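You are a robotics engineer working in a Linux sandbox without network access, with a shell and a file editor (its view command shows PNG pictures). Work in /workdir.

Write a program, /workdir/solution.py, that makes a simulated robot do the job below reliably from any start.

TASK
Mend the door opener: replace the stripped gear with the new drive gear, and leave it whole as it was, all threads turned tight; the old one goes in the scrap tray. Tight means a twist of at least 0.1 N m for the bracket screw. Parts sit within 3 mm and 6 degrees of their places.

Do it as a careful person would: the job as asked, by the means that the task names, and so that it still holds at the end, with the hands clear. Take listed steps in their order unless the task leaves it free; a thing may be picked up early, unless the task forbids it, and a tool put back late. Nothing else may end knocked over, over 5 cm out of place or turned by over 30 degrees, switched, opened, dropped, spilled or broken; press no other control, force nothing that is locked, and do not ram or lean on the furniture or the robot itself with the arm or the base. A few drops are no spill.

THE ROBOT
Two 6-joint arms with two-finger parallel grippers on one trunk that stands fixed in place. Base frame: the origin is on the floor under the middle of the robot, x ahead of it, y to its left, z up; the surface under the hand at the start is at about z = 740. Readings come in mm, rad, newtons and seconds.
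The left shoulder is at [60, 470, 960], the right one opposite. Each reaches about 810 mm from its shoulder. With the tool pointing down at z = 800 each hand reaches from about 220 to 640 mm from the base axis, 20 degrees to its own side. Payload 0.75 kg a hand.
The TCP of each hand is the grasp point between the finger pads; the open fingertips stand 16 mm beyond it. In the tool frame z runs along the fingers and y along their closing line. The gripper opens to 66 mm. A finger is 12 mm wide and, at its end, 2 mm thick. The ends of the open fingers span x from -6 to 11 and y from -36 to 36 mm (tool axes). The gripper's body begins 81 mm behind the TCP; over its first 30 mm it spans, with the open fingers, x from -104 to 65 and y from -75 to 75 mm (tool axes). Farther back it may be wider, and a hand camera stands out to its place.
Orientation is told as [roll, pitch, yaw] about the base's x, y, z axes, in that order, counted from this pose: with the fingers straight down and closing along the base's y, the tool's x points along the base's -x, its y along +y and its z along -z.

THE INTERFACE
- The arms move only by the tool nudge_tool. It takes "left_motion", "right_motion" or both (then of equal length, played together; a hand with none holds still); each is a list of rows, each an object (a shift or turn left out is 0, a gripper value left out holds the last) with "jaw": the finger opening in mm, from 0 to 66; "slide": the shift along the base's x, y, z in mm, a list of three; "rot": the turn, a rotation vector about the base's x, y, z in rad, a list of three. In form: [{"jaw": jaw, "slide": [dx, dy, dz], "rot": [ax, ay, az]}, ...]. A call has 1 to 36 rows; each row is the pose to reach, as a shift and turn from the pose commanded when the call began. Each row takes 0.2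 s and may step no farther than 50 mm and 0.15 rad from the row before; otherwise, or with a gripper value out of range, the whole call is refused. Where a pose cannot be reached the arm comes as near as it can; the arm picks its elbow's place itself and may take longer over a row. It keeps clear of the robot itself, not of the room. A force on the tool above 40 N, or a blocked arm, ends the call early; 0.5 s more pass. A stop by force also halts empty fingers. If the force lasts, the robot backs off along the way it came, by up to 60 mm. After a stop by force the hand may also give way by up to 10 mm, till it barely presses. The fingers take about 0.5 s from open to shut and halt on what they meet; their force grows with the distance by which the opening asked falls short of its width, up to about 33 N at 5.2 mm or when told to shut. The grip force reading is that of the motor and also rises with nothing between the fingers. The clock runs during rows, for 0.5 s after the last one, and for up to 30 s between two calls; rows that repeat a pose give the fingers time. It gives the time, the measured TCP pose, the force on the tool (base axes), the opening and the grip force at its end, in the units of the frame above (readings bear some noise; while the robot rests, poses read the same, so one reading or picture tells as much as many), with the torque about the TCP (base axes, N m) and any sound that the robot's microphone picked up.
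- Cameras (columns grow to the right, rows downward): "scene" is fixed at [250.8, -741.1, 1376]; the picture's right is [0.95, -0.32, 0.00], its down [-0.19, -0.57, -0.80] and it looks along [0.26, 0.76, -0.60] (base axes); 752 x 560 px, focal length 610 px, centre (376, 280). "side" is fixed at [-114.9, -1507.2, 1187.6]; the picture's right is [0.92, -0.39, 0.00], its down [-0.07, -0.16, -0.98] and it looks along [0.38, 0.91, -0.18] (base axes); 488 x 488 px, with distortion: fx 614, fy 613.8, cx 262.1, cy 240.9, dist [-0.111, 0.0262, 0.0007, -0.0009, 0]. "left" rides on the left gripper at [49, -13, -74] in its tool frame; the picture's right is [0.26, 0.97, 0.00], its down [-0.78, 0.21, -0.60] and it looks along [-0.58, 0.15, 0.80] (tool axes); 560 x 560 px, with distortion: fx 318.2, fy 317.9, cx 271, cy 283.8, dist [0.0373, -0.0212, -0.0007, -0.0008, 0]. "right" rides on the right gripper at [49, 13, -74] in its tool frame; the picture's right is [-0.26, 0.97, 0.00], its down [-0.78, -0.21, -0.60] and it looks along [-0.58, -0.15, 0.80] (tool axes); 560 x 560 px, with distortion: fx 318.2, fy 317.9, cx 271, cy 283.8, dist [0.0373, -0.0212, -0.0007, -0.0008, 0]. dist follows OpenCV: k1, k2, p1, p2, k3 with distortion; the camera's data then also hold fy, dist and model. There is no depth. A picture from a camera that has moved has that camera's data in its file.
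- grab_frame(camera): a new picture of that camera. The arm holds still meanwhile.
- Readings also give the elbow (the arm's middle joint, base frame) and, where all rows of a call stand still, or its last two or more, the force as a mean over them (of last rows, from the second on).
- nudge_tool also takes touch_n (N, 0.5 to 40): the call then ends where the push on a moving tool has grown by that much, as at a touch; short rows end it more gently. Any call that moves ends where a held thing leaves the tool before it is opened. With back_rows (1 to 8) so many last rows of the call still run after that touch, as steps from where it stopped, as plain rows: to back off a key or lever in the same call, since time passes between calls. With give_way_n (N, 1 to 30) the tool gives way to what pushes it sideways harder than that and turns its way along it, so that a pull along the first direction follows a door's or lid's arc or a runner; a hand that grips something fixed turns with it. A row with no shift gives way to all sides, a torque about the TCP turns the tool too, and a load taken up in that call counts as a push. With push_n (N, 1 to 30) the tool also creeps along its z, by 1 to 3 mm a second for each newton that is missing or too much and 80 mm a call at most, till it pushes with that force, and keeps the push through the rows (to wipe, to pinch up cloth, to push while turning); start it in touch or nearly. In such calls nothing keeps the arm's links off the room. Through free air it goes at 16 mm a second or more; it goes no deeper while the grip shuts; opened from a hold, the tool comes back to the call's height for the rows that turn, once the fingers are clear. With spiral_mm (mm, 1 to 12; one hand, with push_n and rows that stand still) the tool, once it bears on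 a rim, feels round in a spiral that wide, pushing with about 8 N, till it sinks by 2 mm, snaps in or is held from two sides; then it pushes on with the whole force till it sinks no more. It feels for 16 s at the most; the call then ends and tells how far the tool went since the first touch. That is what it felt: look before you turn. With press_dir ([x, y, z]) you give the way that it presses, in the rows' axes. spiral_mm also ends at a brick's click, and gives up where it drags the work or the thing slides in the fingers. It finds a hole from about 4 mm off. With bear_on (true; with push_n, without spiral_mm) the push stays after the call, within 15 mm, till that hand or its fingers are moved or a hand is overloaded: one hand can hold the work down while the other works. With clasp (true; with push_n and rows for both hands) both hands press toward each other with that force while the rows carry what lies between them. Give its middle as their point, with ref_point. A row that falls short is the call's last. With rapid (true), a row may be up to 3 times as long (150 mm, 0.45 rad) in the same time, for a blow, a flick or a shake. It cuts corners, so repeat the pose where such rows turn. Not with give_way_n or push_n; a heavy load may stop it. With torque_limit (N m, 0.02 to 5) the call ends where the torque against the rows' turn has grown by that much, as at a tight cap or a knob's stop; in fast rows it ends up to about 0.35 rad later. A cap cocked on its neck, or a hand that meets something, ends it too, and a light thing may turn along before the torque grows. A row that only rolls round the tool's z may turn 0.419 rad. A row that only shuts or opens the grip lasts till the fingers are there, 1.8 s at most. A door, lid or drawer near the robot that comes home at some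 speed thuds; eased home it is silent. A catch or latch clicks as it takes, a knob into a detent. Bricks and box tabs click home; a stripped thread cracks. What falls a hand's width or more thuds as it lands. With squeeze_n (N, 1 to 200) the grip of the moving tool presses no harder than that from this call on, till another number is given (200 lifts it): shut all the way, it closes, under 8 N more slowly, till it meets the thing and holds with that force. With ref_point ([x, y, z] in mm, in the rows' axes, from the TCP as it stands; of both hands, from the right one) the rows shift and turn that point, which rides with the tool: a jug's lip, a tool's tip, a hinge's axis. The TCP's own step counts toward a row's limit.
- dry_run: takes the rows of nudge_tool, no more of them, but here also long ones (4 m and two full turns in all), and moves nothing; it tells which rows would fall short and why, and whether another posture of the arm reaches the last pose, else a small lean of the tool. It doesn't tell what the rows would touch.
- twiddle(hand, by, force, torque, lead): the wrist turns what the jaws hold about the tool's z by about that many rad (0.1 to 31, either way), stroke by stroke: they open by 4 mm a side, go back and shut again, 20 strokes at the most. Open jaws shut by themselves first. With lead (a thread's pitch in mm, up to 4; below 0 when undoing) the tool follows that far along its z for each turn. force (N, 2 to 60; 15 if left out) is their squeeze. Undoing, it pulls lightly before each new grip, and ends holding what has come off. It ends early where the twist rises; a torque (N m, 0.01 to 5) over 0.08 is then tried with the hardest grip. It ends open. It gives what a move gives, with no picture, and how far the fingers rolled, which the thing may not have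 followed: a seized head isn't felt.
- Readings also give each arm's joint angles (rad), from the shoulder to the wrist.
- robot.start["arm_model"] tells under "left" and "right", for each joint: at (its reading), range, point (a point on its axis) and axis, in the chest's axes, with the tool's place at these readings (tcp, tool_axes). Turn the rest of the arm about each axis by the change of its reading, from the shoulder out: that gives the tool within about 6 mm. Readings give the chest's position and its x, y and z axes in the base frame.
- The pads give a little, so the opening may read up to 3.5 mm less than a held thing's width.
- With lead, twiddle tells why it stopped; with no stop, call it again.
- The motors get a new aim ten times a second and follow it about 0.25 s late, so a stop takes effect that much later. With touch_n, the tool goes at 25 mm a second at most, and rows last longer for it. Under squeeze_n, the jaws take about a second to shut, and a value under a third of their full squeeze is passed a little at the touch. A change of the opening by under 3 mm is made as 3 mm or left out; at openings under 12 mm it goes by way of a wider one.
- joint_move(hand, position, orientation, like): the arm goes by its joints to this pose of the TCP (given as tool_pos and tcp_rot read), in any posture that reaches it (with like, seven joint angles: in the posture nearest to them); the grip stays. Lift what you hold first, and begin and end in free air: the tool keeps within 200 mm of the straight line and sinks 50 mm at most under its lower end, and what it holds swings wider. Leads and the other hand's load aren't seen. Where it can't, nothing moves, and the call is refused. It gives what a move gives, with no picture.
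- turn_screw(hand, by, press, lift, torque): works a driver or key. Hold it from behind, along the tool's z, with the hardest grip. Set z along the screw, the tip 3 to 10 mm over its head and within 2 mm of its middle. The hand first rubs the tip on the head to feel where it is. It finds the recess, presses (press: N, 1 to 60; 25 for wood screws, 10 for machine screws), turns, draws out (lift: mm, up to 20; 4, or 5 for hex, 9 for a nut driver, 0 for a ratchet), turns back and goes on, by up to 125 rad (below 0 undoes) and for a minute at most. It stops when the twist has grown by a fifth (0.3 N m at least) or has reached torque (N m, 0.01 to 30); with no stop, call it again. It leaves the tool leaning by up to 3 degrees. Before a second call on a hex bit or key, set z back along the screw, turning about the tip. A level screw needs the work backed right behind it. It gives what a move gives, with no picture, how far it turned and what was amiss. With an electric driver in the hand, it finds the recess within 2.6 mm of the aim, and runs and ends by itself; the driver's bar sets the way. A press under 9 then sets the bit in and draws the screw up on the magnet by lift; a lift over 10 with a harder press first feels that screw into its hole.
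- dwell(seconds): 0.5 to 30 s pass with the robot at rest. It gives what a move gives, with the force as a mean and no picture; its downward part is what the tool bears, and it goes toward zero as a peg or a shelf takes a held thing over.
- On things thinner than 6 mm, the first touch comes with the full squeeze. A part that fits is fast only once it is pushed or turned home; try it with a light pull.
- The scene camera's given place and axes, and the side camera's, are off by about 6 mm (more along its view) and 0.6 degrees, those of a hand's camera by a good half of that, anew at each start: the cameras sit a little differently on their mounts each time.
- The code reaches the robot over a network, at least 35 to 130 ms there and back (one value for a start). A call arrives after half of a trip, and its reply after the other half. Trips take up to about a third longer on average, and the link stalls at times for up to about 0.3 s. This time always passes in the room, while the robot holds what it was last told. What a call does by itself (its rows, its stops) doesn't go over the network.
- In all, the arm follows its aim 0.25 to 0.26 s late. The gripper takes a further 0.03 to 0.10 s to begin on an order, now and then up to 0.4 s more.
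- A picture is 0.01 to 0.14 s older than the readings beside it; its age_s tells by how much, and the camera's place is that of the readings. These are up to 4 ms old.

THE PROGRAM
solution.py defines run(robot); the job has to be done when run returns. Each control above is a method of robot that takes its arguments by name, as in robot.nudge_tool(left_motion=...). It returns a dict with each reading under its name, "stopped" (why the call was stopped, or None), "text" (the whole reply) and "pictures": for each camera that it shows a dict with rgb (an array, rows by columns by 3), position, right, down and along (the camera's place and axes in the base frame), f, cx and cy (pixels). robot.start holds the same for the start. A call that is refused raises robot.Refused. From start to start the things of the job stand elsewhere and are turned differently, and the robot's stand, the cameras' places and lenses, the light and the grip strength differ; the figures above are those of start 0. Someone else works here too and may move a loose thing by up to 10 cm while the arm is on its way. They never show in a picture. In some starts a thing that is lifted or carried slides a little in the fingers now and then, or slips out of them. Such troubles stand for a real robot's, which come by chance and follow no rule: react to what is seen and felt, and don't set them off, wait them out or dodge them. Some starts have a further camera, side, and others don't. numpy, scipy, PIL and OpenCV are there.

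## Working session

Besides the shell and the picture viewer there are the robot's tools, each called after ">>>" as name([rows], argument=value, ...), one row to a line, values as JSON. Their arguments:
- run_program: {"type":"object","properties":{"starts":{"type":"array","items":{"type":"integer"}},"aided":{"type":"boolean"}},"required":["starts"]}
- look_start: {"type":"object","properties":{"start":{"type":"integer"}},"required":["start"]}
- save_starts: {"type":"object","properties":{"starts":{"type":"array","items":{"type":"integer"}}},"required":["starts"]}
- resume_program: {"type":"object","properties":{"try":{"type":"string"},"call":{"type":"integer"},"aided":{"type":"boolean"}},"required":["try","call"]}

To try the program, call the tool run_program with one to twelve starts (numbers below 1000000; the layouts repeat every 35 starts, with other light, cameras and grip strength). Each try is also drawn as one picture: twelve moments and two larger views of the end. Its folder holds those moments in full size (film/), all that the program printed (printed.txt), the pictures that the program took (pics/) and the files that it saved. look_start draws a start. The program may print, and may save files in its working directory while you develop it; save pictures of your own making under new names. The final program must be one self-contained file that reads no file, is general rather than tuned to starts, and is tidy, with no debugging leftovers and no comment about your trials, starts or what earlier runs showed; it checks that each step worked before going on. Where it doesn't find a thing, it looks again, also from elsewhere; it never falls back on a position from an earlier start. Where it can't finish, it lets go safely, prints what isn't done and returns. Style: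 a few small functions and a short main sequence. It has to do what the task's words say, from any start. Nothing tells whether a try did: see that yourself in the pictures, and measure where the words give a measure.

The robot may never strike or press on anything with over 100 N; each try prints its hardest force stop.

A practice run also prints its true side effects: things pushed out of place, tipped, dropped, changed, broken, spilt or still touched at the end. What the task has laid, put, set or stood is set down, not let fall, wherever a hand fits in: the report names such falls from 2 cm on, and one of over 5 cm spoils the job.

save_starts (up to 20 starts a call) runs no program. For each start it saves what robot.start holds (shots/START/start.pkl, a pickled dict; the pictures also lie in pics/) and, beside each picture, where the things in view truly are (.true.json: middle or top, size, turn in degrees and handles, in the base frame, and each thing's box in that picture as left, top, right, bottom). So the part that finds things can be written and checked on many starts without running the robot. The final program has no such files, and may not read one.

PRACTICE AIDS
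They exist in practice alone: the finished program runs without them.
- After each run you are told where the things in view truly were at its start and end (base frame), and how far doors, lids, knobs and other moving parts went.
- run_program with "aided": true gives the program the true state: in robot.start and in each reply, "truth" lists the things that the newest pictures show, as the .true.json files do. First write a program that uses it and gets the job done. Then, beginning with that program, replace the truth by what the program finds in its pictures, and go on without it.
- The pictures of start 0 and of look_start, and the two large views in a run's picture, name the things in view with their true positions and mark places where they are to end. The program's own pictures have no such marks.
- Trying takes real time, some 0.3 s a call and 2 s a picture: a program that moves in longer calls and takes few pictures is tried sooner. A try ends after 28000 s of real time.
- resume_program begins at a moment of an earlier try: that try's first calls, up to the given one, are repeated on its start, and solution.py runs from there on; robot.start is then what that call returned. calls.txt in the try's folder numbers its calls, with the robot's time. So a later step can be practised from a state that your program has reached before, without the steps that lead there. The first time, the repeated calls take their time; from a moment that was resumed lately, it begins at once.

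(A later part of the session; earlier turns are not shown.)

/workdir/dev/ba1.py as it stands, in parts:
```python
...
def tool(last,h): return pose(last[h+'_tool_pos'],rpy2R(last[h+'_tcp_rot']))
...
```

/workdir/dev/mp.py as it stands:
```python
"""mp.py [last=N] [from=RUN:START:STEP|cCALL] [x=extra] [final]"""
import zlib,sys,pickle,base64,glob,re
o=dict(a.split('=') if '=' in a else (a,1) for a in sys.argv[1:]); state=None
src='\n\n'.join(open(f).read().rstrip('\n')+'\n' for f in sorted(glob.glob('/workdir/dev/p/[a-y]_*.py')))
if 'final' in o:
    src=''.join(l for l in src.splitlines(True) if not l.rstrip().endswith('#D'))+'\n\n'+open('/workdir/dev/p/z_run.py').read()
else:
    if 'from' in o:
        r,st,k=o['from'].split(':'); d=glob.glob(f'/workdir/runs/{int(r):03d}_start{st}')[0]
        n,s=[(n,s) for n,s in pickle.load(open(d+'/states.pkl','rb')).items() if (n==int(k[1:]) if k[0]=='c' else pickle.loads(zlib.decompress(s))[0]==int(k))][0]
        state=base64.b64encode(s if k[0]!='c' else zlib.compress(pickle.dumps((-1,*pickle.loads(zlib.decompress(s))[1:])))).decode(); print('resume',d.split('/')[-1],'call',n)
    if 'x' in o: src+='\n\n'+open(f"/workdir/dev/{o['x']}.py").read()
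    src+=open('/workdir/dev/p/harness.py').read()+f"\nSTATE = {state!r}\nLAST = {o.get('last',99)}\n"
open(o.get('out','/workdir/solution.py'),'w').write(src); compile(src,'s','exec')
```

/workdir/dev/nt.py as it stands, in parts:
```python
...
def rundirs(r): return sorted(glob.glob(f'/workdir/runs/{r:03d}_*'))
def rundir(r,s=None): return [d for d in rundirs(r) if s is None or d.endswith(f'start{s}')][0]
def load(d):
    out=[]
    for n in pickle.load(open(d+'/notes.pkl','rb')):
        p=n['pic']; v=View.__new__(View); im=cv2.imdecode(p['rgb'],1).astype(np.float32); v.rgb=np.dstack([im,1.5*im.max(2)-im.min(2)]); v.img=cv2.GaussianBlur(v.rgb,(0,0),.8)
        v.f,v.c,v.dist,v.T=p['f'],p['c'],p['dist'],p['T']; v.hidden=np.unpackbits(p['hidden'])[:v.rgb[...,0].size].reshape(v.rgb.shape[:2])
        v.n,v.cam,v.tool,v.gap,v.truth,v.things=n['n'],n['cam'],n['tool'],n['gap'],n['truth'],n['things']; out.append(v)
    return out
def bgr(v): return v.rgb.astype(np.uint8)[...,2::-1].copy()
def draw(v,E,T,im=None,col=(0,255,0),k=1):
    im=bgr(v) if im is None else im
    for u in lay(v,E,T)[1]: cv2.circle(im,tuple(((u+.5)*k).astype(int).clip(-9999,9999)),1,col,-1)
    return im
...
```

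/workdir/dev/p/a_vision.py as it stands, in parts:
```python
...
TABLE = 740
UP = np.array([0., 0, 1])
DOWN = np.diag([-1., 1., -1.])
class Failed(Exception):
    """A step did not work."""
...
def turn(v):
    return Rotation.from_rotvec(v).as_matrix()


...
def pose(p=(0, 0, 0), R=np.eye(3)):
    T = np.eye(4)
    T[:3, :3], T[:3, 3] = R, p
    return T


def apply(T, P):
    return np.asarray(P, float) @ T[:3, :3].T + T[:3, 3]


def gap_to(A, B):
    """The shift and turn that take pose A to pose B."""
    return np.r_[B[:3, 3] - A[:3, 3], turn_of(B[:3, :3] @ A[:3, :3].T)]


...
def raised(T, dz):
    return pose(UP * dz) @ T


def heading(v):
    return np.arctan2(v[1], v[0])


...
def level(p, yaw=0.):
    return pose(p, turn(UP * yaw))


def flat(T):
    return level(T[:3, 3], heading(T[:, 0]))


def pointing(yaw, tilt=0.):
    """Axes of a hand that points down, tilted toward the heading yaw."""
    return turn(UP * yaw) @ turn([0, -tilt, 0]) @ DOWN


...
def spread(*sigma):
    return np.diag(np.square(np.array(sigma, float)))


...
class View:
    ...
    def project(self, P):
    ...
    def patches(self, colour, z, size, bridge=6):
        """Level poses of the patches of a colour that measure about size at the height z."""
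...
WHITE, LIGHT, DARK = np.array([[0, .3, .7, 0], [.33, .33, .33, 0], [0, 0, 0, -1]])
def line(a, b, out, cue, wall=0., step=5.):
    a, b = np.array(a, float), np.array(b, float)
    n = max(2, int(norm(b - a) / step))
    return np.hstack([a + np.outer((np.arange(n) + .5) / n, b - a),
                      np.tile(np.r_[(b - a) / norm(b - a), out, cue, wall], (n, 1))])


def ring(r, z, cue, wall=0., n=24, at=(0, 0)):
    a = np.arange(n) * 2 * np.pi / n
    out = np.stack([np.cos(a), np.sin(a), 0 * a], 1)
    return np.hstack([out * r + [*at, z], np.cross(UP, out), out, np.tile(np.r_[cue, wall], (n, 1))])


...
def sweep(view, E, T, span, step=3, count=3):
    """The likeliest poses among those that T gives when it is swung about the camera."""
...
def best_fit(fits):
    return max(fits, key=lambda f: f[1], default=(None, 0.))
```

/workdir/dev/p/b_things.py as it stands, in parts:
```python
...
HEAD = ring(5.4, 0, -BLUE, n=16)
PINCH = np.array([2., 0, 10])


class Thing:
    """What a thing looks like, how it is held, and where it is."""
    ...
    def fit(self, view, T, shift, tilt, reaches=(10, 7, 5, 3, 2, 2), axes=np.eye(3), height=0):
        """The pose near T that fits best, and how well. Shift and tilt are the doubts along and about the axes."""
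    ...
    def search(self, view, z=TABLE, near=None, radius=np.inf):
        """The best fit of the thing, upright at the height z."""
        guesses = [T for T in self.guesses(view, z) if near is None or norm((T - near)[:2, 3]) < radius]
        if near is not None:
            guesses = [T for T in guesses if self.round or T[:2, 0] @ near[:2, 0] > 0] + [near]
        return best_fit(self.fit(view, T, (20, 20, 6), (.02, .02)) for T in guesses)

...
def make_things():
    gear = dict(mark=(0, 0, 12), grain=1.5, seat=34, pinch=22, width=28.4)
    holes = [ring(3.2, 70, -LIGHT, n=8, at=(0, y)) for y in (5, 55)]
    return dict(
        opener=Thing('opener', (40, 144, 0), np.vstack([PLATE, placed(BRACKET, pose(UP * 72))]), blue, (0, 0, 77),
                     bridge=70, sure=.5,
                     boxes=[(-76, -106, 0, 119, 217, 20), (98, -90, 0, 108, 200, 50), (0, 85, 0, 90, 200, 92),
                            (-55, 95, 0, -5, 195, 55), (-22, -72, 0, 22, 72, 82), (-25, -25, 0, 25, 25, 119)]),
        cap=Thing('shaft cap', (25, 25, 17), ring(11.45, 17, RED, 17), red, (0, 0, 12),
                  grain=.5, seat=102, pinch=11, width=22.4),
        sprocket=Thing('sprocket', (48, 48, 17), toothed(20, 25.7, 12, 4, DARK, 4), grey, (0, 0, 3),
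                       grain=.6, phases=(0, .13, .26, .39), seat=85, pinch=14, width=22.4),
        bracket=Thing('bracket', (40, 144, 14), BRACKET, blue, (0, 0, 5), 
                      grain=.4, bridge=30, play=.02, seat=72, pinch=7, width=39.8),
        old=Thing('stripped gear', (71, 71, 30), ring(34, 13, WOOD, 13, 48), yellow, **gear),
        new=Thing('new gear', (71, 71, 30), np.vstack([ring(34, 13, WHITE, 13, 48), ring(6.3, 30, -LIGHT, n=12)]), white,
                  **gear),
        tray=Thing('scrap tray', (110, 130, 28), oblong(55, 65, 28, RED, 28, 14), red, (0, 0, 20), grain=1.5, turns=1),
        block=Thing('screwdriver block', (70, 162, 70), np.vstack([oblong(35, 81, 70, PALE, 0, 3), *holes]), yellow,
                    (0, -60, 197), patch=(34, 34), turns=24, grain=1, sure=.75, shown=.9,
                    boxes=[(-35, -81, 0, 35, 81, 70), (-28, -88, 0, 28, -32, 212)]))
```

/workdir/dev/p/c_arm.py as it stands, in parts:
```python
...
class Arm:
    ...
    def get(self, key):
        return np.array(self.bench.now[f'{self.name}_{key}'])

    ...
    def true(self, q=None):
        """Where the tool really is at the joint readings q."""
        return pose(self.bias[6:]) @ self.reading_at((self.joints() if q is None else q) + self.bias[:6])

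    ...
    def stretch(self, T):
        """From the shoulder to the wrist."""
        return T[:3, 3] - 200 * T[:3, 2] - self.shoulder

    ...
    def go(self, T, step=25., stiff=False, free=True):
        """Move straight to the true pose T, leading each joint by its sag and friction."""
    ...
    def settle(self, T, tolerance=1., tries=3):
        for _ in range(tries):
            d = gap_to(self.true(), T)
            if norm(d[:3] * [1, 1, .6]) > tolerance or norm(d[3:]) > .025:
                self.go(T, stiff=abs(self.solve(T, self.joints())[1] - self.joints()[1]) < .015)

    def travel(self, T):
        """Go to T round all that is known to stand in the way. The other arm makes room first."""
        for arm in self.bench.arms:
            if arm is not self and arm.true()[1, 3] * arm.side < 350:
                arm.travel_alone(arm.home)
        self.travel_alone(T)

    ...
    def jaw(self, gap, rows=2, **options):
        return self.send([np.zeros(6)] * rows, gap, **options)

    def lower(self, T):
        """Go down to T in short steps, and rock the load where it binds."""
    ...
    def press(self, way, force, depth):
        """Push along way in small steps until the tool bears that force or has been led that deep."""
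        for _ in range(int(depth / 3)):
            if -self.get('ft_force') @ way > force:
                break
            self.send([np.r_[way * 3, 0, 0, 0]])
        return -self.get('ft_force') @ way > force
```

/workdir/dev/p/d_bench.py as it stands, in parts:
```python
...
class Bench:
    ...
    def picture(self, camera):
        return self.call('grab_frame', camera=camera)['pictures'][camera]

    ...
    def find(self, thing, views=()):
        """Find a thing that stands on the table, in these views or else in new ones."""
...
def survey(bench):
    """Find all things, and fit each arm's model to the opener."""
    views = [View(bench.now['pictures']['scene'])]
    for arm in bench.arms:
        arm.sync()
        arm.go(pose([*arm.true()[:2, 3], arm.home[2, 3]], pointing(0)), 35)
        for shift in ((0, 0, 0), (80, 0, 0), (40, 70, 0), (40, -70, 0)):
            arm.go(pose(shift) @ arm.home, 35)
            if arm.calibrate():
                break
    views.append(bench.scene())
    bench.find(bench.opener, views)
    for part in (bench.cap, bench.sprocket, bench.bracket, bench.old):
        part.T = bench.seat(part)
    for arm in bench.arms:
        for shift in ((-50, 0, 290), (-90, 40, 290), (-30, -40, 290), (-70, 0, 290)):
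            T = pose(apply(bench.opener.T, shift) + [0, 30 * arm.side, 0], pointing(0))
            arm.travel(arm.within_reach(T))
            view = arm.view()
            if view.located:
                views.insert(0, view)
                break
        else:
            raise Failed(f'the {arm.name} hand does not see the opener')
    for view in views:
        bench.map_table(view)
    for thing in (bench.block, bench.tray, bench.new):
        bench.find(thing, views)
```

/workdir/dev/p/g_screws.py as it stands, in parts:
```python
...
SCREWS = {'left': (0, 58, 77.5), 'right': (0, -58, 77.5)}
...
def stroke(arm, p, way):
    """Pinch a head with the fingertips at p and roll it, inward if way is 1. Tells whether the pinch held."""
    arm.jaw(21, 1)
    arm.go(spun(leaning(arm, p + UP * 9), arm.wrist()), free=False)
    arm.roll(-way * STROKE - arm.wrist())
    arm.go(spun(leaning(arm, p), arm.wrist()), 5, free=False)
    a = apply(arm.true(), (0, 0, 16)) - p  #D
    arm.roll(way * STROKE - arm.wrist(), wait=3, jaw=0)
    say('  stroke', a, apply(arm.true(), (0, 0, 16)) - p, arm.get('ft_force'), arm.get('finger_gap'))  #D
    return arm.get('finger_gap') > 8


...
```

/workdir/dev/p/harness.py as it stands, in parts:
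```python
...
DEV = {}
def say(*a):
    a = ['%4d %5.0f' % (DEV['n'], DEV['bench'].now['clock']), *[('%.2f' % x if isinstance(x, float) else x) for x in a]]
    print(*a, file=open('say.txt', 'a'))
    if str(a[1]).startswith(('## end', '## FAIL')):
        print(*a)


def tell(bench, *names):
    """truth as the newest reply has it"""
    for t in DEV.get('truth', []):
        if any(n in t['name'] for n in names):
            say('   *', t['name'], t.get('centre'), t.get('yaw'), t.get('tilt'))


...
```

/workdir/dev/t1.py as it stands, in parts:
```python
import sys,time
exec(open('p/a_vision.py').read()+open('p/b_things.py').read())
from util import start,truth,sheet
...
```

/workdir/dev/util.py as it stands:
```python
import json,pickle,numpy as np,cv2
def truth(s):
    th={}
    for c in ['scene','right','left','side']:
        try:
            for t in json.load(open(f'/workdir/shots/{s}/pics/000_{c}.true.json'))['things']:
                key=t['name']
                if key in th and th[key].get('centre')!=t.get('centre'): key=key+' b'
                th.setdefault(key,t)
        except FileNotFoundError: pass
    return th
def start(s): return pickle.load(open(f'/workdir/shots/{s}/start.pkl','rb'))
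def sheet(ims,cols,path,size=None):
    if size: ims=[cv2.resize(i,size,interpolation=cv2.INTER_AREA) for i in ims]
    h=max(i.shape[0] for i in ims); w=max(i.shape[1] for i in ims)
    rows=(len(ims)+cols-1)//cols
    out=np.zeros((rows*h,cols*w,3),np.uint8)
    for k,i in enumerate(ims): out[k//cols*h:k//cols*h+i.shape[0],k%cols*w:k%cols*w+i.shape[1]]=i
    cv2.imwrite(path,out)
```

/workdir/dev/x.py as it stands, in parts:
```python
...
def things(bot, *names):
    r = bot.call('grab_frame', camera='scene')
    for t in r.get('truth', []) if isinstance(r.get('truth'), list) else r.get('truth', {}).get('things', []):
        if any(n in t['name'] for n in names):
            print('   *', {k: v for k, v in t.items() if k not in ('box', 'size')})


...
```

View /workdir/dev/a.png

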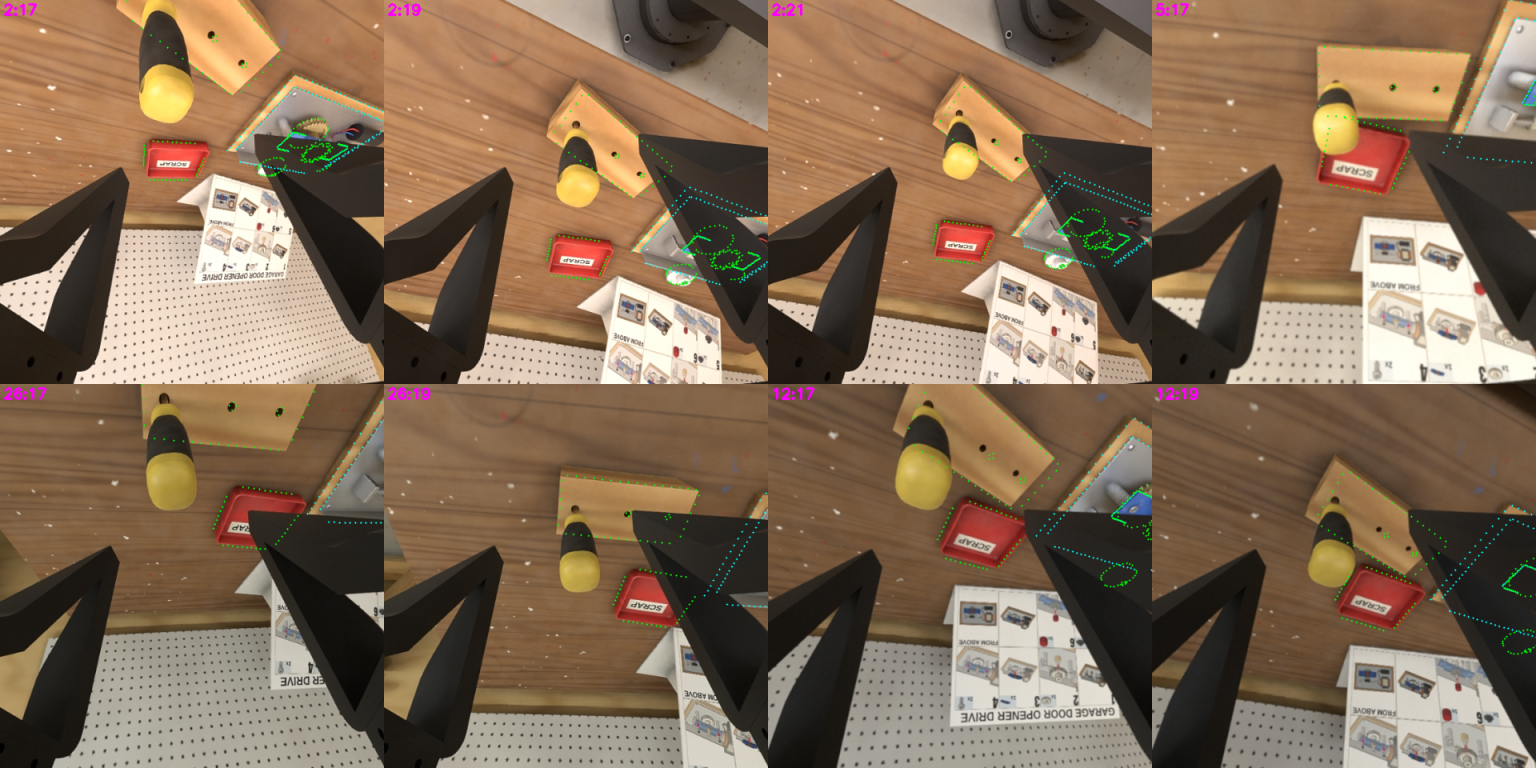

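```bash
cd /workdir/dev; cat > t4.py <<'E'
from nt import *
th=make_things(); B=th['block']; ims=[]
for d in rundirs(44):
    for v in load(d)[-3:]:
        T,good=B.search(v,TABLE,v.things['block'][0],130)
        P=[apply(inv(T),p[:3,3]) for p in v.patches(yellow,T[2,3]+195,(34,34))]
        print(d[-7:],v.n,T[:3,3],'%.2f'%good,[p for p in P if norm(p[:2]-[0,-60])<40])
        if len(ims)<6:
            u=v.project(apply(T,(0,-60,140))); x,y=(u-90).clip(0,380).astype(int); K=2.2
            big=cv2.resize(bgr(v),None,fx=K,fy=K,interpolation=cv2.INTER_CUBIC)
            draw(v,np.vstack([B.edges,ring(3.3,70,DARK,at=(0,-60),n=8),ring(16,195,DARK,at=(0,-60)),ring(13.5,137,DARK,at=(0,-60))]),T,big,k=K)
            ims.append(big[int(y*K):int(y*K)+396,int(x*K):int(x*K)+396])
sheet(ims[1:5],4,'a.png')
E
python3 t4.py
```

```text
start12 17 [ 341.22 -229.33  741.44] 0.88 [array([  7.32, -58.2 , 194.77])]
start12 19 [ 341.73 -229.03  741.2 ] 0.77 [array([  7.9 , -56.99, 194.89])]
start12 21 [ 339.72 -231.59  743.9 ] 0.71 [array([  6.  , -52.29, 195.83])]
_start2 17 [ 340.96 -219.79  739.4 ] 0.71 [array([  7.95, -55.97, 195.07])]
_start2 19 [ 341.17 -220.49  740.35] 0.78 [array([  6.49, -56.25, 194.9 ])]
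_start2 21 [ 340.84 -220.72  740.95] 0.82 [array([  6.3 , -57.29, 194.85])]
start26 17 [ 394.94 -295.55  740.55] 0.63 [array([  7.34, -57.3 , 195.  ])]
start26 19 [ 395.58 -296.47  741.01] 0.70 [array([  8.58, -58.  , 194.79])]
start26 21 [ 395.69 -296.77  740.93] 0.85 [array([  6.87, -58.84, 194.75])]
_start5 17 [ 422.1  -275.73  743.31] 0.87 [array([  6.32, -59.76, 194.57])]
_start5 19 [ 421.94 -274.86  742.08] 0.88 [array([  6.7 , -58.44, 194.93])]
_start5 21 [ 421.83 -275.01  742.53] 0.93 [array([  6.42, -59.76, 194.83])]
```

View /workdir/dev/a.png

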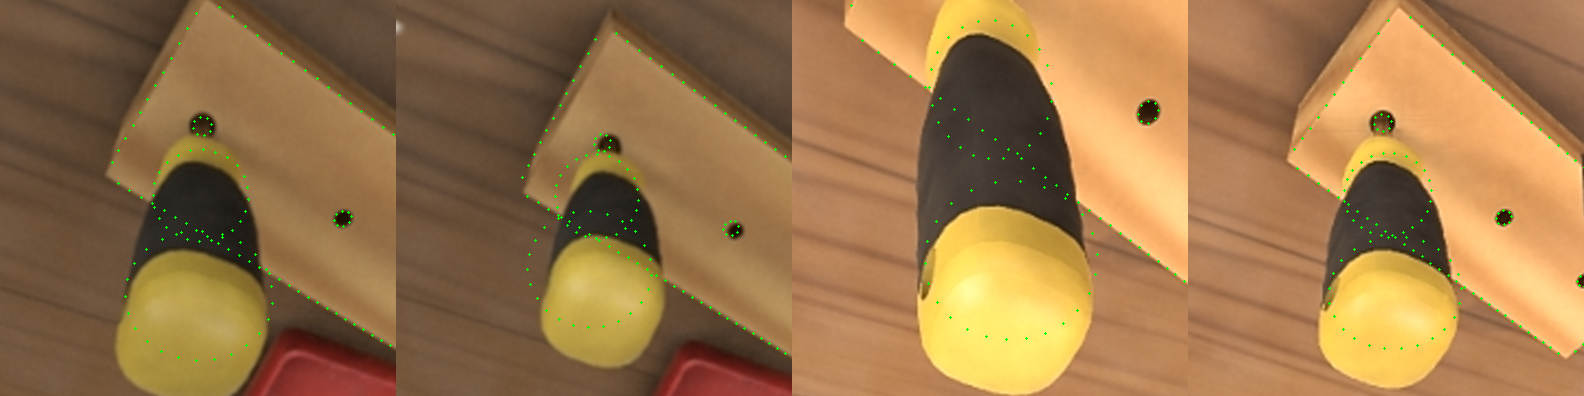

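```bash
cd /workdir/dev; python3 - <<'E'
s=open('p/b_things.py').read()
s=s.replace("""                    boxes=[(-35, -81, 0, 35, 81, 70), (-28, -88, 0, 28, -32, 212)]))""","""                    boxes=[(-35, -81, 0, 35, 81, 70)]),
        driver=Thing('screwdriver', (44, 44, 207), None, yellow, (0, 0, 195), width=27,
                     bulk=np.outer(np.arange(0, 200, 20), UP)))""")
s=s.replace("""sure=.75, shown=.9,
                    boxes=[(-35, -81, 0, 35, 81, 70)]),""","""sure=.7, shown=.9),""")
s=s.replace("PINCH = np.array([2., 0, 10])\n","PINCH = np.array([2., 0, 10])\nHOLSTER = pose((0, -60, 5))\n")
open('p/b_things.py','w').write(s)
s=open('p/d_bench.py').read()
s=s.replace("""        bench.find(thing, views)
""","""        bench.find(thing, views)
    bench.driver.T = bench.block.T @ HOLSTER
""")
open('p/d_bench.py','w').write(s)
E
cat > p/h_driver.py <<'E'
# ---------------------------------------------------------------- tightening with the screwdriver

HANDLE = 132


def take_driver(bench, tilt):
    """Draw the screwdriver out of its block, with the hand tilted against it."""
    arm, block, driver = bench.right, bench.block, bench.driver
    arm.jaw(64, 1)
    ahead = heading(driver.T[:3, 3] - arm.shoulder)
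    arm.travel(pose(driver.T[:3, 3] + UP * 255, pointing(ahead)) @ pose((30, 0, 0)))
    view = arm.view()
    T, good = block.search(view, TABLE, block.T, 130)
    block.T = flat(T)
    foot = block.T @ HOLSTER
    ends = [P[:3, 3] - foot[:3, 3] for P in view.patches(yellow, foot[2, 3] + 195, (34, 34))]
    axis = min(ends, key=norm)
    say('driver', good, axis); tell(bench, 'screwdriver')  #D
    square = (heading(foot[:, 0]) - ahead + np.pi / 4) % (np.pi / 2) - np.pi / 4
    driver.T = pose(foot[:3, 3], turn(np.cross(UP, axis / norm(axis))) @ turn(UP * (ahead + square)))
    grip = pose(UP * HANDLE, pointing(0, tilt)) @ pose((-2, 0, 0))
    hand = driver.T @ grip
    arm.go(raised(hand, 115))
    arm.go(hand, 12)
    arm.settle(hand, 1.5)
    arm.jaw(0, 3, squeeze_n=200)
    say('pinched', gap_to(hand, arm.true())[:3], arm.get('finger_gap'), arm.get('ft_force'))  #D
    arm.load, driver.held, driver.T = driver, inv(grip), None
    arm.go(raised(hand, 85), 8, free=False)
    say('lifted', gap_to(hand, arm.true())[:3], arm.get('finger_gap'), arm.get('ft_force'))  #D
E
cat > x2.py <<'E'
def extra(b):
    arm = b.right
    b.driver.T = b.block.T @ HOLSTER
    far = max(norm((apply(b.opener.T, p) - arm.shoulder)[:2]) for p in SCREWS.values())
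    tilt = np.interp(far, (600, 700), (0, .44))
    say('far', far, tilt)
    take_driver(b, tilt)
    arm.view(); tell(b, 'screwdriver')
    p = apply(b.opener.T, SCREWS['right'])
    yaw = heading(p - arm.shoulder)
    for h in (45, 10):
        arm.travel(level(p + UP * h, yaw) @ pose(R=turn([0, -.1, 0])) @ inv(b.driver.held))
        arm.view(); tell(b, 'screwdriver')
E
python3 mp.py from=44:2:1 last=1 x=x2
```

```text
resume 044_start2 call 14
```

>>> resume_program(try="044_start2", call=14, aided=true)

```text
start 2: the program ran to its end; ended at 44 s after 14 calls; force stops 0; side effects: opn driver is still touched; opn driver does not stay where it was left; picture: runs/045_start2/film.png
truly, at the start (base frame, mm): new drive gear middle [603.0, 124.0, 755.0], turned 151.0 degrees; bearing bracket middle [450.0, 60.0, 818.0], turned -90.0 degrees; chain sprocket middle [450.0, 60.0, 833.0], turned -90.0 degrees; bracket screw middle [450.0, 118.0, 811.0], turned -90.0 degrees; bracket screw middle [450.0, 2.0, 811.0], turned -90.0 degrees; shaft cap middle [450.0, 60.0, 851.0], turned -90.0 degrees; stripped gear middle [450.0, 60.0, 789.0], turned -90.0 degrees; scrap tray inside top [627.0, -147.0, 744.0], turned 11.0 degrees; cross screwdriver middle [332.0, -287.0, 848.0], turned -124.0 degrees; screw block middle [346.0, -225.0, 775.0], turned -106.0 degrees; scrap tray middle [627.0, -147.0, 754.0], turned -79.0 degrees
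truly, at the end (base frame, mm): new drive gear middle [603.0, 124.0, 755.0], turned 151.0 degrees; bearing bracket middle [450.0, 60.0, 818.0], turned -90.0 degrees; chain sprocket middle [450.0, 60.0, 833.0], turned -90.0 degrees; bracket screw middle [450.0, 118.0, 811.0], turned -90.0 degrees; bracket screw middle [450.0, 2.0, 811.0], turned -90.0 degrees; shaft cap middle [450.0, 60.0, 851.0], turned -90.0 degrees; stripped gear middle [450.0, 60.0, 789.0], turned -90.0 degrees; scrap tray inside top [627.0, -147.0, 744.0], turned 11.0 degrees; cross screwdriver middle [442.0, -7.0, 929.0], turned 52.0 degrees; screw block middle [346.0, -225.0, 775.0], turned -106.0 degrees; scrap tray middle [627.0, -147.0, 754.0], turned -79.0 degrees; leaflet middle [808.0, 171.0, 873.0], turned -101.0 degrees
  14    20 ## end 1 cpu 0.38
```

```bash
cd /workdir/dev; python3 mp.py from=44:5:1 last=1 x=x2
```

```text
resume 044_start5 call 14
```

>>> resume_program(try="044_start5", call=14, aided=true)

```text
start 5: the program ran to its end; ended at 44 s after 12 calls; force stops 0; side effects: opn driver is still touched; picture: runs/046_start5/film.png
truly, at the start (base frame, mm): new drive gear middle [399.0, 272.0, 755.0], turned -113.0 degrees; bearing bracket middle [400.0, -40.0, 818.0], turned -90.0 degrees; chain sprocket middle [400.0, -40.0, 833.0], turned -90.0 degrees; bracket screw middle [400.0, 18.0, 811.0], turned -90.0 degrees; bracket screw middle [400.0, -98.0, 811.0], turned -90.0 degrees; shaft cap middle [400.0, -40.0, 851.0], turned -90.0 degrees; stripped gear middle [400.0, -40.0, 789.0], turned -90.0 degrees; scrap tray inside top [538.0, -281.0, 744.0], turned -7.0 degrees; cross screwdriver middle [424.0, -335.0, 848.0], turned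 -105.0 degrees; screw block middle [418.0, -272.0, 775.0], turned -87.0 degrees; scrap tray middle [538.0, -281.0, 754.0], turned -97.0 degrees
truly, at the end (base frame, mm): new drive gear middle [399.0, 272.0, 755.0], turned -113.0 degrees; bearing bracket middle [400.0, -40.0, 818.0], turned -90.0 degrees; chain sprocket middle [400.0, -40.0, 833.0], turned -90.0 degrees; bracket screw middle [400.0, 18.0, 811.0], turned -90.0 degrees; bracket screw middle [400.0, -98.0, 811.0], turned -90.0 degrees; shaft cap middle [400.0, -40.0, 851.0], turned -90.0 degrees; stripped gear middle [400.0, -40.0, 789.0], turned -90.0 degrees; scrap tray inside top [538.0, -281.0, 744.0], turned -7.0 degrees; cross screwdriver middle [397.0, -108.0, 924.0], turned 19.0 degrees; screw block middle [418.0, -272.0, 775.0], turned -87.0 degrees; scrap tray middle [538.0, -281.0, 754.0], turned -97.0 degrees; leaflet middle [774.0, -42.0, 873.0], turned -91.0 degrees
  14    23 ## end 1 cpu 0.41
```

```bash
cd /workdir/dev; cat ../runs/045_start2/say.txt ../runs/046_start5/say.txt | cut -c1-140 | grep -v route; cat > t5.py <<'E'
from nt import *
ims=[]
for d in (rundir(45),rundir(46)):
    for v in load(d)[-3:]:
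        T=v.tool@v.things['driver'][1]
        u=v.project(apply(T,(0,0,30))); x,y=(u-75).clip(0,410).astype(int); K=2.6
        big=cv2.resize(bgr(v),None,fx=K,fy=K,interpolation=cv2.INTER_CUBIC)
        for z in range(0,130,20): cv2.circle(big,tuple(((v.project(apply(T,(0,0,z)))+.5)*K).astype(int)),2,(0,255,0),-1)
        ims.append(big[int(y*K):int(y*K)+390,int(x*K):int(x*K)+390])
sheet(ims,3,'a.png')
E
python3 t5.py
```

```text
  14    20 ## end 1 cpu 0.38
  14    20 far 708.19 0.44
  17    24   locate right [-2.36  0.29 -1.52] [0.02 0.25 0.07] 0.75 [3.13 2.27 3.67]
  17    24 driver 0.81 [  4.31  -0.49 195.  ]
  17    24    * cross screwdriver [332.0, -287.0, 848.0] -124.00 86
  22    34 pinched [-0.11 -0.93 -0.36] 25.5 [-2.  -1.1  0.5]
  23    38 lifted [-2.   -0.2  86.44] 25.5 [ 1.2 -0.7 -5. ]
  24    38   locate right [1.72 2.43 4.28] [0.26 0.31 0.61] 0.04 [3.54 2.51 2.46]
  24    38    * cross screwdriver [330.0, -285.0, 935.0] -126.00 87
  26    42   locate right [ 1.92 -2.64  0.99] [-0.04 -0.25  0.03] 0.75 [0.62 0.53 0.5 ]
  26    42    * cross screwdriver [444.0, -12.0, 959.0] 45.00 92
  28    44   locate right [ 0.22 -0.12 -0.13] [-0.04  0.04 -0.04] 0.74 [0.41 0.32 0.34]
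  28    44    * cross screwdriver [442.0, -7.0, 929.0] 52.00 92
  14    23 ## end 1 cpu 0.41
  14    23 far 597.31 0.00
  17    27   locate right [2.18 0.01 1.05] [ 0.24 -0.04 -0.22] 0.99 [2.37 1.46 1.37]
  17    27 driver 0.89 [  2.8    0.84 195.  ]
  17    27    * cross screwdriver [424.0, -335.0, 848.0] -105.00 86
  20    35 pinched [ 0.06  0.7  -1.05] 22.4 [1.8 0.9 6.2]
  21    38 lifted [-0.51  0.46 84.11] 23.1 [ 1.4  0.8 -5.4]
  22    38   locate right [-0. -0.  0.] [-0.  0.  0.] 0.00 [2.3  1.76 1.77]
  22    38    * cross screwdriver [423.0, -334.0, 927.0] -103.00 86
  24    42   locate right [-0.83  1.62 -0.92] [-0.18  0.26  0.12] 0.87 [0.65 0.51 0.52]
  24    42    * cross screwdriver [394.0, -107.0, 954.0] 14.00 87
  26    44   locate right [0.13 0.28 0.19] [-0.03  0.07  0.01] 0.83 [0.46 0.35 0.41]
  26    44    * cross screwdriver [397.0, -108.0, 925.0] 19.00 87
```

View /workdir/dev/a.png

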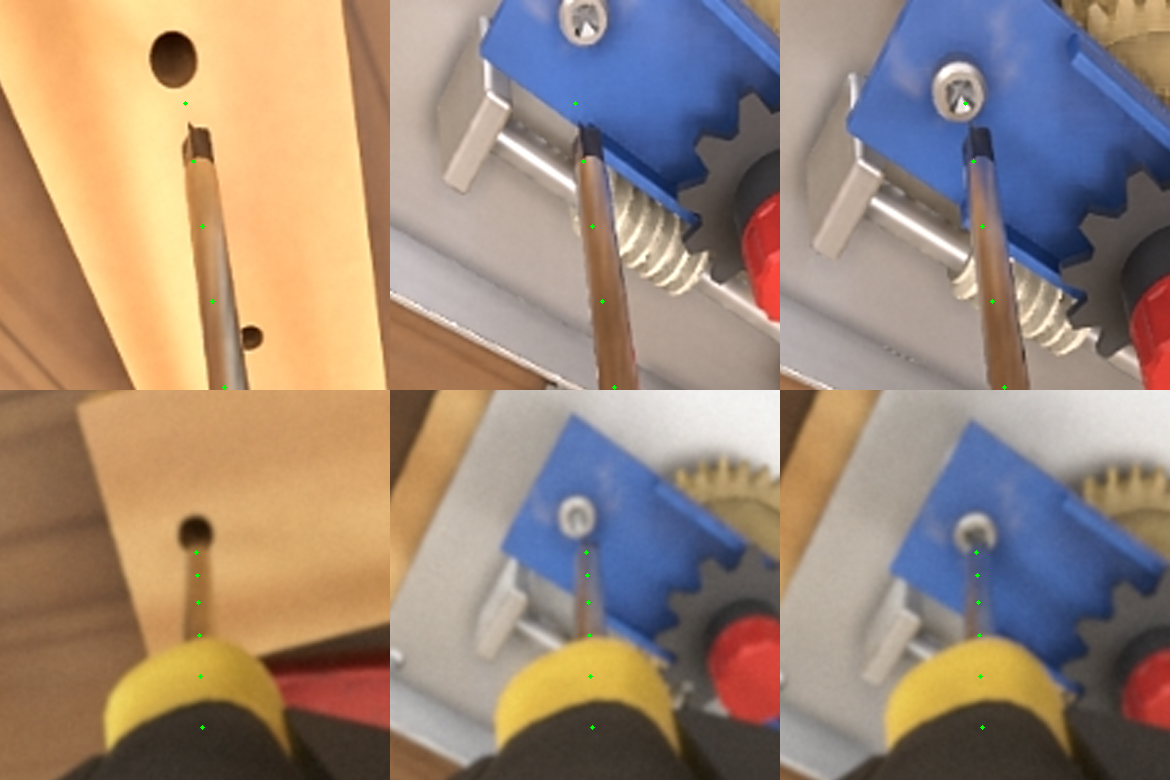

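```bash
cd /workdir/dev; python3 - <<'E'
s=open('p/b_things.py').read()
s=s.replace("HOLSTER = pose((0, -60, 5))\n","""HOLSTER = pose((0, -60, 5))
TIP = np.vstack([line((0, s * 2.2, 1), (0, s * 2.2, 13), (0, s, 0), DARK, 0, 2) for s in (-1, 1)]
                + [line((0, -2, z), (0, 2, z), (0, 0, out), DARK, 0, 1) for z, out in ((0, -1), (13, 1))])
""")
s=s.replace("(44, 44, 207), None, yellow, (0, 0, 195), width=27,","(44, 44, 207), TIP, yellow, (0, 0, 195), width=25.5, play=.1,")
open('p/b_things.py','w').write(s)
s=open('p/h_driver.py').read()
s=s.replace("HANDLE = 132\n","HANDLE, SLANT, SWEEP, TIGHT = 132, .43, .96, .33\n")
s=s.replace("def take_driver(bench, tilt):","def take_driver(bench):").replace("pointing(0, tilt))","pointing(0, SLANT))")
s=s.replace("    arm.load, driver.held, driver.T = driver, inv(grip), None\n","    arm.load, driver.held, driver.stood, driver.T = driver, inv(grip), inv(block.T) @ driver.T, None\n")
s+='''

def find_tip(arm):
    """Note how the screwdriver sits in the fingers now."""
    view, tool, driver = arm.view(), arm.true(), arm.load
    T = tool @ driver.held
    found, good, _ = best_fit(fit(view, TIP, T, apply(T, UP * HANDLE), spread(.5, .5, .5, .06, .06, .01), guess, (3, 2, 2))
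                              for guess in sweep(view, TIP, T, 24, 1))
    say('tip', apply(inv(T), found[:3, 3]), good, (inv(tool) @ found)[:3, 3], found[:3, 3]); tell(arm.bench, 'screwdriver')  #D
    if good > .6:
        driver.held = inv(tool) @ found
    return view


def tighten(bench, name):
    """Set the tip in a screw's head and swing the hand round it until the twist has risen."""
    arm, driver, head = bench.right, bench.driver, apply(bench.opener.T, SCREWS[name])

    def hand(angle, height):
        return axis @ level(UP * height, angle) @ inv(driver.held)

    for tilt in np.arange(0, .27, .01):
        axis = pose(head, pointing(heading(head - arm.shoulder), tilt) @ DOWN)
        if norm(arm.stretch(hand(SWEEP, 0))) < 585:
            break
    say('lean', tilt, norm(arm.stretch(hand(SWEEP, 0))))  #D
    for _ in range(4):
        arm.travel(hand(SWEEP, 20))
        find_tip(arm)
        arm.settle(hand(SWEEP, 12), .7)
        find_tip(arm)
        arm.settle(hand(SWEEP, 8), .7)
        say('over', apply(inv(axis), (arm.true() @ driver.held)[:3, 3]))  #D
        arm.go(hand(SWEEP, -7), 4, free=False)
        twists = []
        for angle in np.linspace(SWEEP, -SWEEP, 17):
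            arm.go(hand(angle, -9), free=False)
            twists.append(arm.get('moment') @ axis[:3, 2])
            bench.picture('right')  #D
            say('  ', angle, apply(inv(axis), (arm.true() @ driver.held)[:3, 3]), arm.get('ft_force') @ axis[:3, :3], twists[-1], arm.get('finger_gap'), [t['yaw'] for t in DEV['truth'] if t['name'] == 'bracket screw' and abs(t['centre'][1] - head[1]) < 30])  #D
            if twists[-1] > TIGHT:
                break
        arm.go(hand(angle + .08, 20), 6, free=False)
        if twists[-1] > TIGHT:
            return
    raise Failed(f'the {name} screw does not come tight')


def return_driver(bench):
    """Stand the screwdriver in its hole again."""
    arm, block, driver = bench.right, bench.block, bench.driver

    def hand(height):
        return level(apply(block.T @ HOLSTER, UP * height), heading((block.T @ driver.stood)[:, 0])) @ inv(driver.held)

    arm.travel(hand(95))
    for height in (85, 74):
        view = find_tip(arm)
        T, good = block.fit(view, block.T, (5, 5, 2), (.01, .01))
        say('block', gap_to(block.T, T)[:3], good)  #D
        block.T = flat(T)
        arm.settle(hand(height), .7)
    arm.view()  #D
    arm.lower(hand(0))
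    arm.press(-UP, 5, 9)
    say('stood', gap_to(hand(0), arm.true())[:3], arm.get('ft_force'))  #D
    driver.T = block.T @ HOLSTER
    arm.jaw(60)
    arm.load = None
    arm.go(raised(arm.true(), 115), 15, free=False)
'''
open('p/h_driver.py','w').write(s)
E
cat > x2.py <<'E'
def extra(b):
    b.driver.T = b.block.T @ HOLSTER
    take_driver(b)
    tighten(b, 'right')
    tighten(b, 'left')
    return_driver(b)
E
python3 mp.py from=43:2:11 last=0 x=x2
```

```text
resume 043_start2 call 490
```

>>> resume_program(try="043_start2", call=490, aided=true)

```text
start 2: the program ran to its end; ended at 1104 s after 189 calls; force stops 0; side effects: opn driver is still touched; picture: runs/047_start2/film.png
truly, at the start (base frame, mm): new drive gear middle [603.0, 124.0, 755.0], turned 151.0 degrees; bearing bracket middle [450.0, 60.0, 818.0], turned -90.0 degrees; chain sprocket middle [450.0, 60.0, 833.0], turned -90.0 degrees; bracket screw middle [450.0, 118.0, 811.0], turned -90.0 degrees; bracket screw middle [450.0, 2.0, 811.0], turned -90.0 degrees; shaft cap middle [450.0, 60.0, 851.0], turned -90.0 degrees; stripped gear middle [450.0, 60.0, 789.0], turned -90.0 degrees; scrap tray inside top [627.0, -147.0, 744.0], turned 11.0 degrees; cross screwdriver middle [332.0, -287.0, 848.0], turned -124.0 degrees; screw block middle [346.0, -225.0, 775.0], turned -106.0 degrees; scrap tray middle [627.0, -147.0, 754.0], turned -79.0 degrees
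truly, at the end (base frame, mm): new drive gear middle [450.0, 60.0, 789.0], turned 96.0 degrees; bearing bracket middle [450.0, 61.0, 818.0], turned -89.0 degrees; chain sprocket middle [311.0, -22.0, 748.0], turned -106.0 degrees; bracket screw middle [450.0, 118.0, 811.0], turned 138.0 degrees; bracket screw middle [450.0, 2.0, 811.0], turned 119.0 degrees; shaft cap middle [336.0, 62.0, 748.0], turned -100.0 degrees; stripped gear middle [642.0, -150.0, 759.0], turned -113.0 degrees; scrap tray inside top [627.0, -147.0, 744.0], turned 11.0 degrees; cross screwdriver middle [444.0, -3.0, 939.0], turned 55.0 degrees; screw block middle [346.0, -225.0, 775.0], turned -106.0 degrees; scrap tray middle [627.0, -147.0, 754.0], turned -79.0 degrees; leaflet middle [808.0, 171.0, 873.0], turned -101.0 degrees
 490   902 ## end 0 cpu 0.48
ighten(b, 'right')
    ~~~~~~~^^^^^^^^^^^^
  File "solution.py", line 1064, in tighten
    raise Failed(f'the {name} screw does not come tight')
<run_path>.Failed: the right screw does not come tight

 679  1104 ## FAILED in 0
```

```bash
cd /workdir/dev; cat ../runs/047_start2/say.txt | cut -c1-140 | grep -v "route\|\* cross"
```

```text
 490   902 ## end 0 cpu 0.48
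 494   911   locate right [-1.41  0.29 -1.22] [ 0.06  0.22 -0.  ] 0.97 [2.91 1.86 3.46]
 494   911 driver 0.77 [  5.24   0.32 195.  ]
 499   921 pinched [1.26 0.7  0.4 ] 25.2 [-0.1  0.3  0. ]
 500   925 lifted [-0.82  1.31 86.76] 25.2 [ 0.9  0.1 -5.6]
 500   925 lean 0.04 584.07
 502   929   locate right [-0.79  1.62  1.26] [ 0.39 -0.46 -0.29] 0.52 [0.53 1.73 0.51]
 502   929 tip [-9.56 -3.2   0.36] 0.65 [ 65.57  -3.2  115.67] [448.36   1.43 831.58]
 506   932   locate right [-0.26  0.43  0.01] [0.02 0.02 0.06] 0.52 [0.42 1.49 0.42]
 506   932 tip [-3.46 -0.62  0.05] 0.67 [ 68.57  -3.83 113.94] [445.18   4.86 828.08]
 509   935 over [-0.61  0.65  5.7 ]
 512   938    0.96 [ 2.94  0.51 -2.53] [ 8.57 -2.31  6.86] 0.11 25.2 [119.0]
 514   940    0.84 [ 3.16  1.12 -2.42] [ 7.5  -1.88 -1.3 ] 0.02 25.2 [119.0]
 516   942    0.72 [ 3.57  2.04 -2.81] [12.49 -1.9   0.7 ] 0.07 25.2 [119.0]
 518   944    0.60 [ 3.25  3.43 -2.47] [11.47 -1.72  1.34] 0.08 25.2 [119.0]
 520   945    0.48 [ 3.41  4.47 -2.63] [12.65 -2.06  1.6 ] 0.05 25.2 [119.0]
 522   947    0.36 [ 2.85  5.28 -2.56] [ 5.62  0.32 -0.83] -0.04 25.2 [119.0]
 524   949    0.24 [ 3.99  5.74 -2.57] [ 3.52  0.47 -2.14] -0.04 25.2 [119.0]
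 526   951    0.12 [ 3.89  5.99 -2.65] [ 5.09  0.8  -1.3 ] 0.02 25.2 [119.0]
 528   953    0.00 [ 4.68  7.21 -2.36] [9.55 0.63 4.02] 0.03 25.2 [119.0]
 530   954    -0.12 [ 4.77  8.7  -2.34] [-7.48  0.67  3.4 ] 0.03 25.2 [119.0]
 532   956    -0.24 [ 3.88 10.37 -2.52] [-4.31  0.4   3.37] 0.01 25.2 [119.0]
 534   958    -0.36 [ 4.07 11.4  -2.52] [-8.22  0.25  2.03] 0.08 25.2 [119.0]
 536   960    -0.48 [ 4.79  9.18 -2.89] [-5.25  0.79  3.71] 0.04 25.2 [119.0]
 538   962    -0.60 [ 4.71  8.82 -2.9 ] [-7.11  0.13  1.59] 0.10 25.2 [119.0]
 540   964    -0.72 [ 4.84  9.7  -3.13] [-2.59  1.36  4.61] 0.06 25.2 [119.0]
 542   965    -0.84 [ 4.44  9.35 -3.22] [-9.68 -0.44  2.89] 0.12 25.2 [119.0]
 544   967    -0.96 [ 5.29 10.06 -3.24] [-10.55  -0.13   3.42] 0.11 25.2 [119.0]
 547   974   locate right [ 0.11 -0.18  0.04] [-0.01 -0.04 -0.  ] 0.52 [0.4  1.24 0.43]
 547   974 tip [12.67  6.88  0.82] 0.56 [ 57.33   3.11 119.79] [433.19  17.53 837.21]
 551   978   locate right [0.03 0.1  0.01] [-0.01  0.01  0.05] 0.50 [0.36 1.21 0.38]
 551   978 tip [10.43  4.26  0.5 ] 0.59 [ 59.38   0.47 118.87] [436.38  16.59 828.9 ]
 554   980 over [-0.47  1.    7.31]
 557   984    0.96 [ 2.81  0.08 -2.55] [ 5.75 -1.79  7.88] 0.08 25.2 [119.0]
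 559   986    0.84 [ 2.79  1.95 -2.41] [11.32 -1.71  1.05] 0.10 25.2 [119.0]
 561   987    0.72 [ 3.44  2.18 -2.49] [13.08 -1.9  -0.72] 0.11 25.2 [119.0]
 563   989    0.60 [ 3.28  2.39 -2.44] [11.86 -1.2  -1.07] 0.06 25.2 [119.0]
 565   991    0.48 [ 3.84  2.68 -2.53] [11.96 -1.28 -0.08] 0.06 25.2 [119.0]
 567   993    0.36 [ 4.11  2.49 -2.23] [10.01 -1.01 -1.5 ] -0.01 25.2 [119.0]
 569   995    0.24 [ 3.88  3.29 -2.33] [11.06 -1.75  0.06] 0.08 25.2 [119.0]
 571   996    0.12 [ 4.29  4.2  -2.4 ] [ 3.72 -0.27 -2.35] -0.00 25.2 [119.0]
 573   998    0.00 [ 4.69  5.76 -2.51] [11.16  0.73  1.15] -0.06 25.2 [119.0]
 575  1000    -0.12 [ 5.76  7.25 -2.35] [3.94 0.31 5.05] 0.01 25.2 [119.0]
 577  1002    -0.24 [ 4.12  6.9  -2.39] [-4.86 -0.18  3.4 ] -0.02 25.2 [119.0]
 579  1004    -0.36 [ 3.45  7.36 -2.53] [-9.05 -0.38  0.76] 0.05 25.2 [119.0]
 581  1006    -0.48 [ 4.69  6.43 -2.5 ] [-9.28 -0.85  1.57] 0.09 25.2 [119.0]
 583  1007    -0.60 [ 4.59  7.04 -2.75] [-8.11 -0.12  0.52] 0.09 25.2 [119.0]
 585  1009    -0.72 [ 3.07  6.45 -2.59] [-8.61 -0.78  0.34] 0.04 25.2 [119.0]
 587  1011    -0.84 [ 4.    6.24 -2.61] [-10.44  -1.87   0.32] 0.10 25.2 [119.0]
 589  1013    -0.96 [ 4.37  6.8  -2.98] [-11.13  -1.43   1.35] 0.12 25.2 [119.0]
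 592  1020   locate right [ 0.07 -0.17 -0.07] [ 0.01  0.01 -0.03] 0.51 [0.38 1.09 0.38]
 592  1020 tip [11.76  4.03  0.6 ] 0.63 [ 58.18   0.25 119.45] [437.64  18.18 840.05]
 596  1023   locate right [-0.04 -0.03 -0.08] [-0.03 -0.03 -0.01] 0.49 [0.35 1.12 0.41]
 596  1023 tip [ 0.43 -0.08  0.  ] 0.55 [ 57.79   0.17 119.63] [446.06   9.15 831.32]
 598  1025 over [ 0.73 -0.13  7.72]
 601  1028    0.96 [ 2.48 -0.03  2.32] [-9.03 -0.71  7.37] 0.09 25.2 [119.0]
 603  1030    0.84 [3.88 0.05 2.16] [11.76 -2.24  4.63] 0.09 25.2 [119.0]
 605  1032    0.72 [4.75 0.32 2.29] [10.75 -1.35  3.67] 0.10 25.2 [119.0]
 607  1034    0.60 [5.21 0.37 2.37] [13.35 -0.92  3.47] 0.06 25.2 [119.0]
 609  1036    0.48 [4.82 0.3  2.47] [ 6.67 -1.21  0.93] 0.03 25.2 [119.0]
 611  1038    0.36 [4.94 0.48 2.72] [ 6.4  -0.96  2.35] 0.07 25.2 [119.0]
 613  1039    0.24 [5.56 0.75 2.48] [ 7.77 -0.3   8.3 ] 0.02 25.2 [119.0]
 615  1041    0.12 [5.87 0.68 2.5 ] [ 3.22 -0.36 12.08] -0.01 25.2 [119.0]
 617  1043    0.00 [6.02 0.88 2.57] [ 4.86 -0.47 12.32] 0.03 25.2 [119.0]
 619  1045    -0.12 [6.28 1.09 2.61] [-6.42 -0.07  5.16] 0.03 25.2 [119.0]
 621  1047    -0.24 [5.86 1.82 2.71] [-9.11 -1.63  6.07] 0.04 25.2 [119.0]
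 623  1048    -0.36 [4.93 2.   2.62] [-8.93 -0.58  5.96] -0.02 25.2 [119.0]
 625  1050    -0.48 [5.   2.56 2.46] [-4.27 -0.58  6.78] 0.05 25.2 [119.0]
 627  1052    -0.60 [5.03 2.49 2.27] [-9.12 -1.35  5.17] 0.11 25.2 [119.0]
 629  1054    -0.72 [5.24 2.35 2.28] [-6.44 -0.63  6.06] 0.10 25.2 [119.0]
 631  1056    -0.84 [4.98 2.54 2.23] [-9.25 -1.05  4.57] 0.13 25.2 [119.0]
 633  1058    -0.96 [4.76 2.11 2.26] [-5.11 -0.85  6.21] 0.02 25.2 [119.0]
 636  1065   locate right [-0.07  0.13  0.06] [ 0.01 -0.02 -0.02] 0.52 [0.34 1.13 0.38]
 636  1065 tip [-3.14  0.54  0.03] 0.58 [ 61.     0.79 118.08] [445.32   4.84 836.58]
 640  1068   locate right [-0.14  0.11  0.04] [-0.01 -0.01 -0.  ] 0.51 [0.32 1.11 0.36]
 640  1068 tip [-7.3  -1.57  0.19] 0.64 [ 64.7   -1.31 116.17] [448.57   1.07 832.85]
 643  1071 over [-0.57 -0.26  5.92]
 646  1074    0.96 [1.4  1.17 1.72] [ 2.73 -3.15 14.4 ] 0.07 25.2 [119.0]
 648  1075    0.84 [2.9  4.01 0.92] [ 8.66 -1.92  0.95] 0.01 25.2 [119.0]
 650  1076    0.72 [ 2.38  4.7  -1.86] [10.71 -2.27  3.27] 0.08 25.2 [119.0]
 652  1078    0.60 [ 3.01  4.77 -1.63] [12.09 -0.86  2.02] 0.04 25.2 [119.0]
 654  1080    0.48 [ 2.9   5.09 -1.51] [-0.83  1.07 -2.17] -0.03 25.2 [119.0]
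 656  1082    0.36 [ 2.58  5.68 -1.44] [ 7.05 -0.11  0.32] 0.02 25.2 [119.0]
 658  1084    0.24 [ 3.16  5.41 -1.53] [10.99 -0.46  1.86] 0.04 25.2 [119.0]
 660  1086    0.12 [ 3.24  6.01 -1.44] [-5.21  0.21  2.61] -0.01 25.2 [119.0]
 662  1088    0.00 [ 3.97  7.04 -1.19] [ 1.08 -0.51  6.96] 0.00 25.2 [119.0]
 664  1089    -0.12 [ 3.89  7.8  -1.18] [-4.93  1.46  2.6 ] 0.00 25.2 [119.0]
 666  1091    -0.24 [ 3.67  6.47 -1.4 ] [-6.81  0.46  2.97] 0.04 25.2 [119.0]
 668  1093    -0.36 [ 4.48  6.73 -1.79] [-7.4  -0.18  4.  ] 0.01 25.2 [119.0]
 670  1095    -0.48 [ 3.92  7.72 -1.41] [-8.49 -0.36  2.14] 0.04 25.2 [119.0]
 672  1097    -0.60 [ 4.55  7.81 -1.57] [-8.65 -0.77  2.85] 0.07 25.2 [119.0]
 674  1099    -0.72 [ 4.44  8.02 -2.01] [-9.34 -0.91  2.08] 0.08 25.2 [119.0]
 676  1100    -0.84 [ 4.62  8.13 -2.04] [-9.14 -0.22  1.57] 0.09 25.2 [119.0]
 678  1102    -0.96 [ 5.2   8.15 -2.08] [3.98 1.09 5.95] 0.02 25.2 [119.0]
 679  1104 Traceback (most recent call last):
  File "solution.py", line 1217, in run
    extra(bench)
    ~~~~~^^^^^^^
  File "solution.py", line 1127, in extra
    tighten(b, 'right')
    ~~~~~~~^^^^^^^^^^^^
  File "solution.py", line 1064, in tighten
    raise Failed(f'the {name} screw does not come tight')
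<run_path>.Failed: the right screw does not come tight

 679  1104 ## FAILED in 0
```

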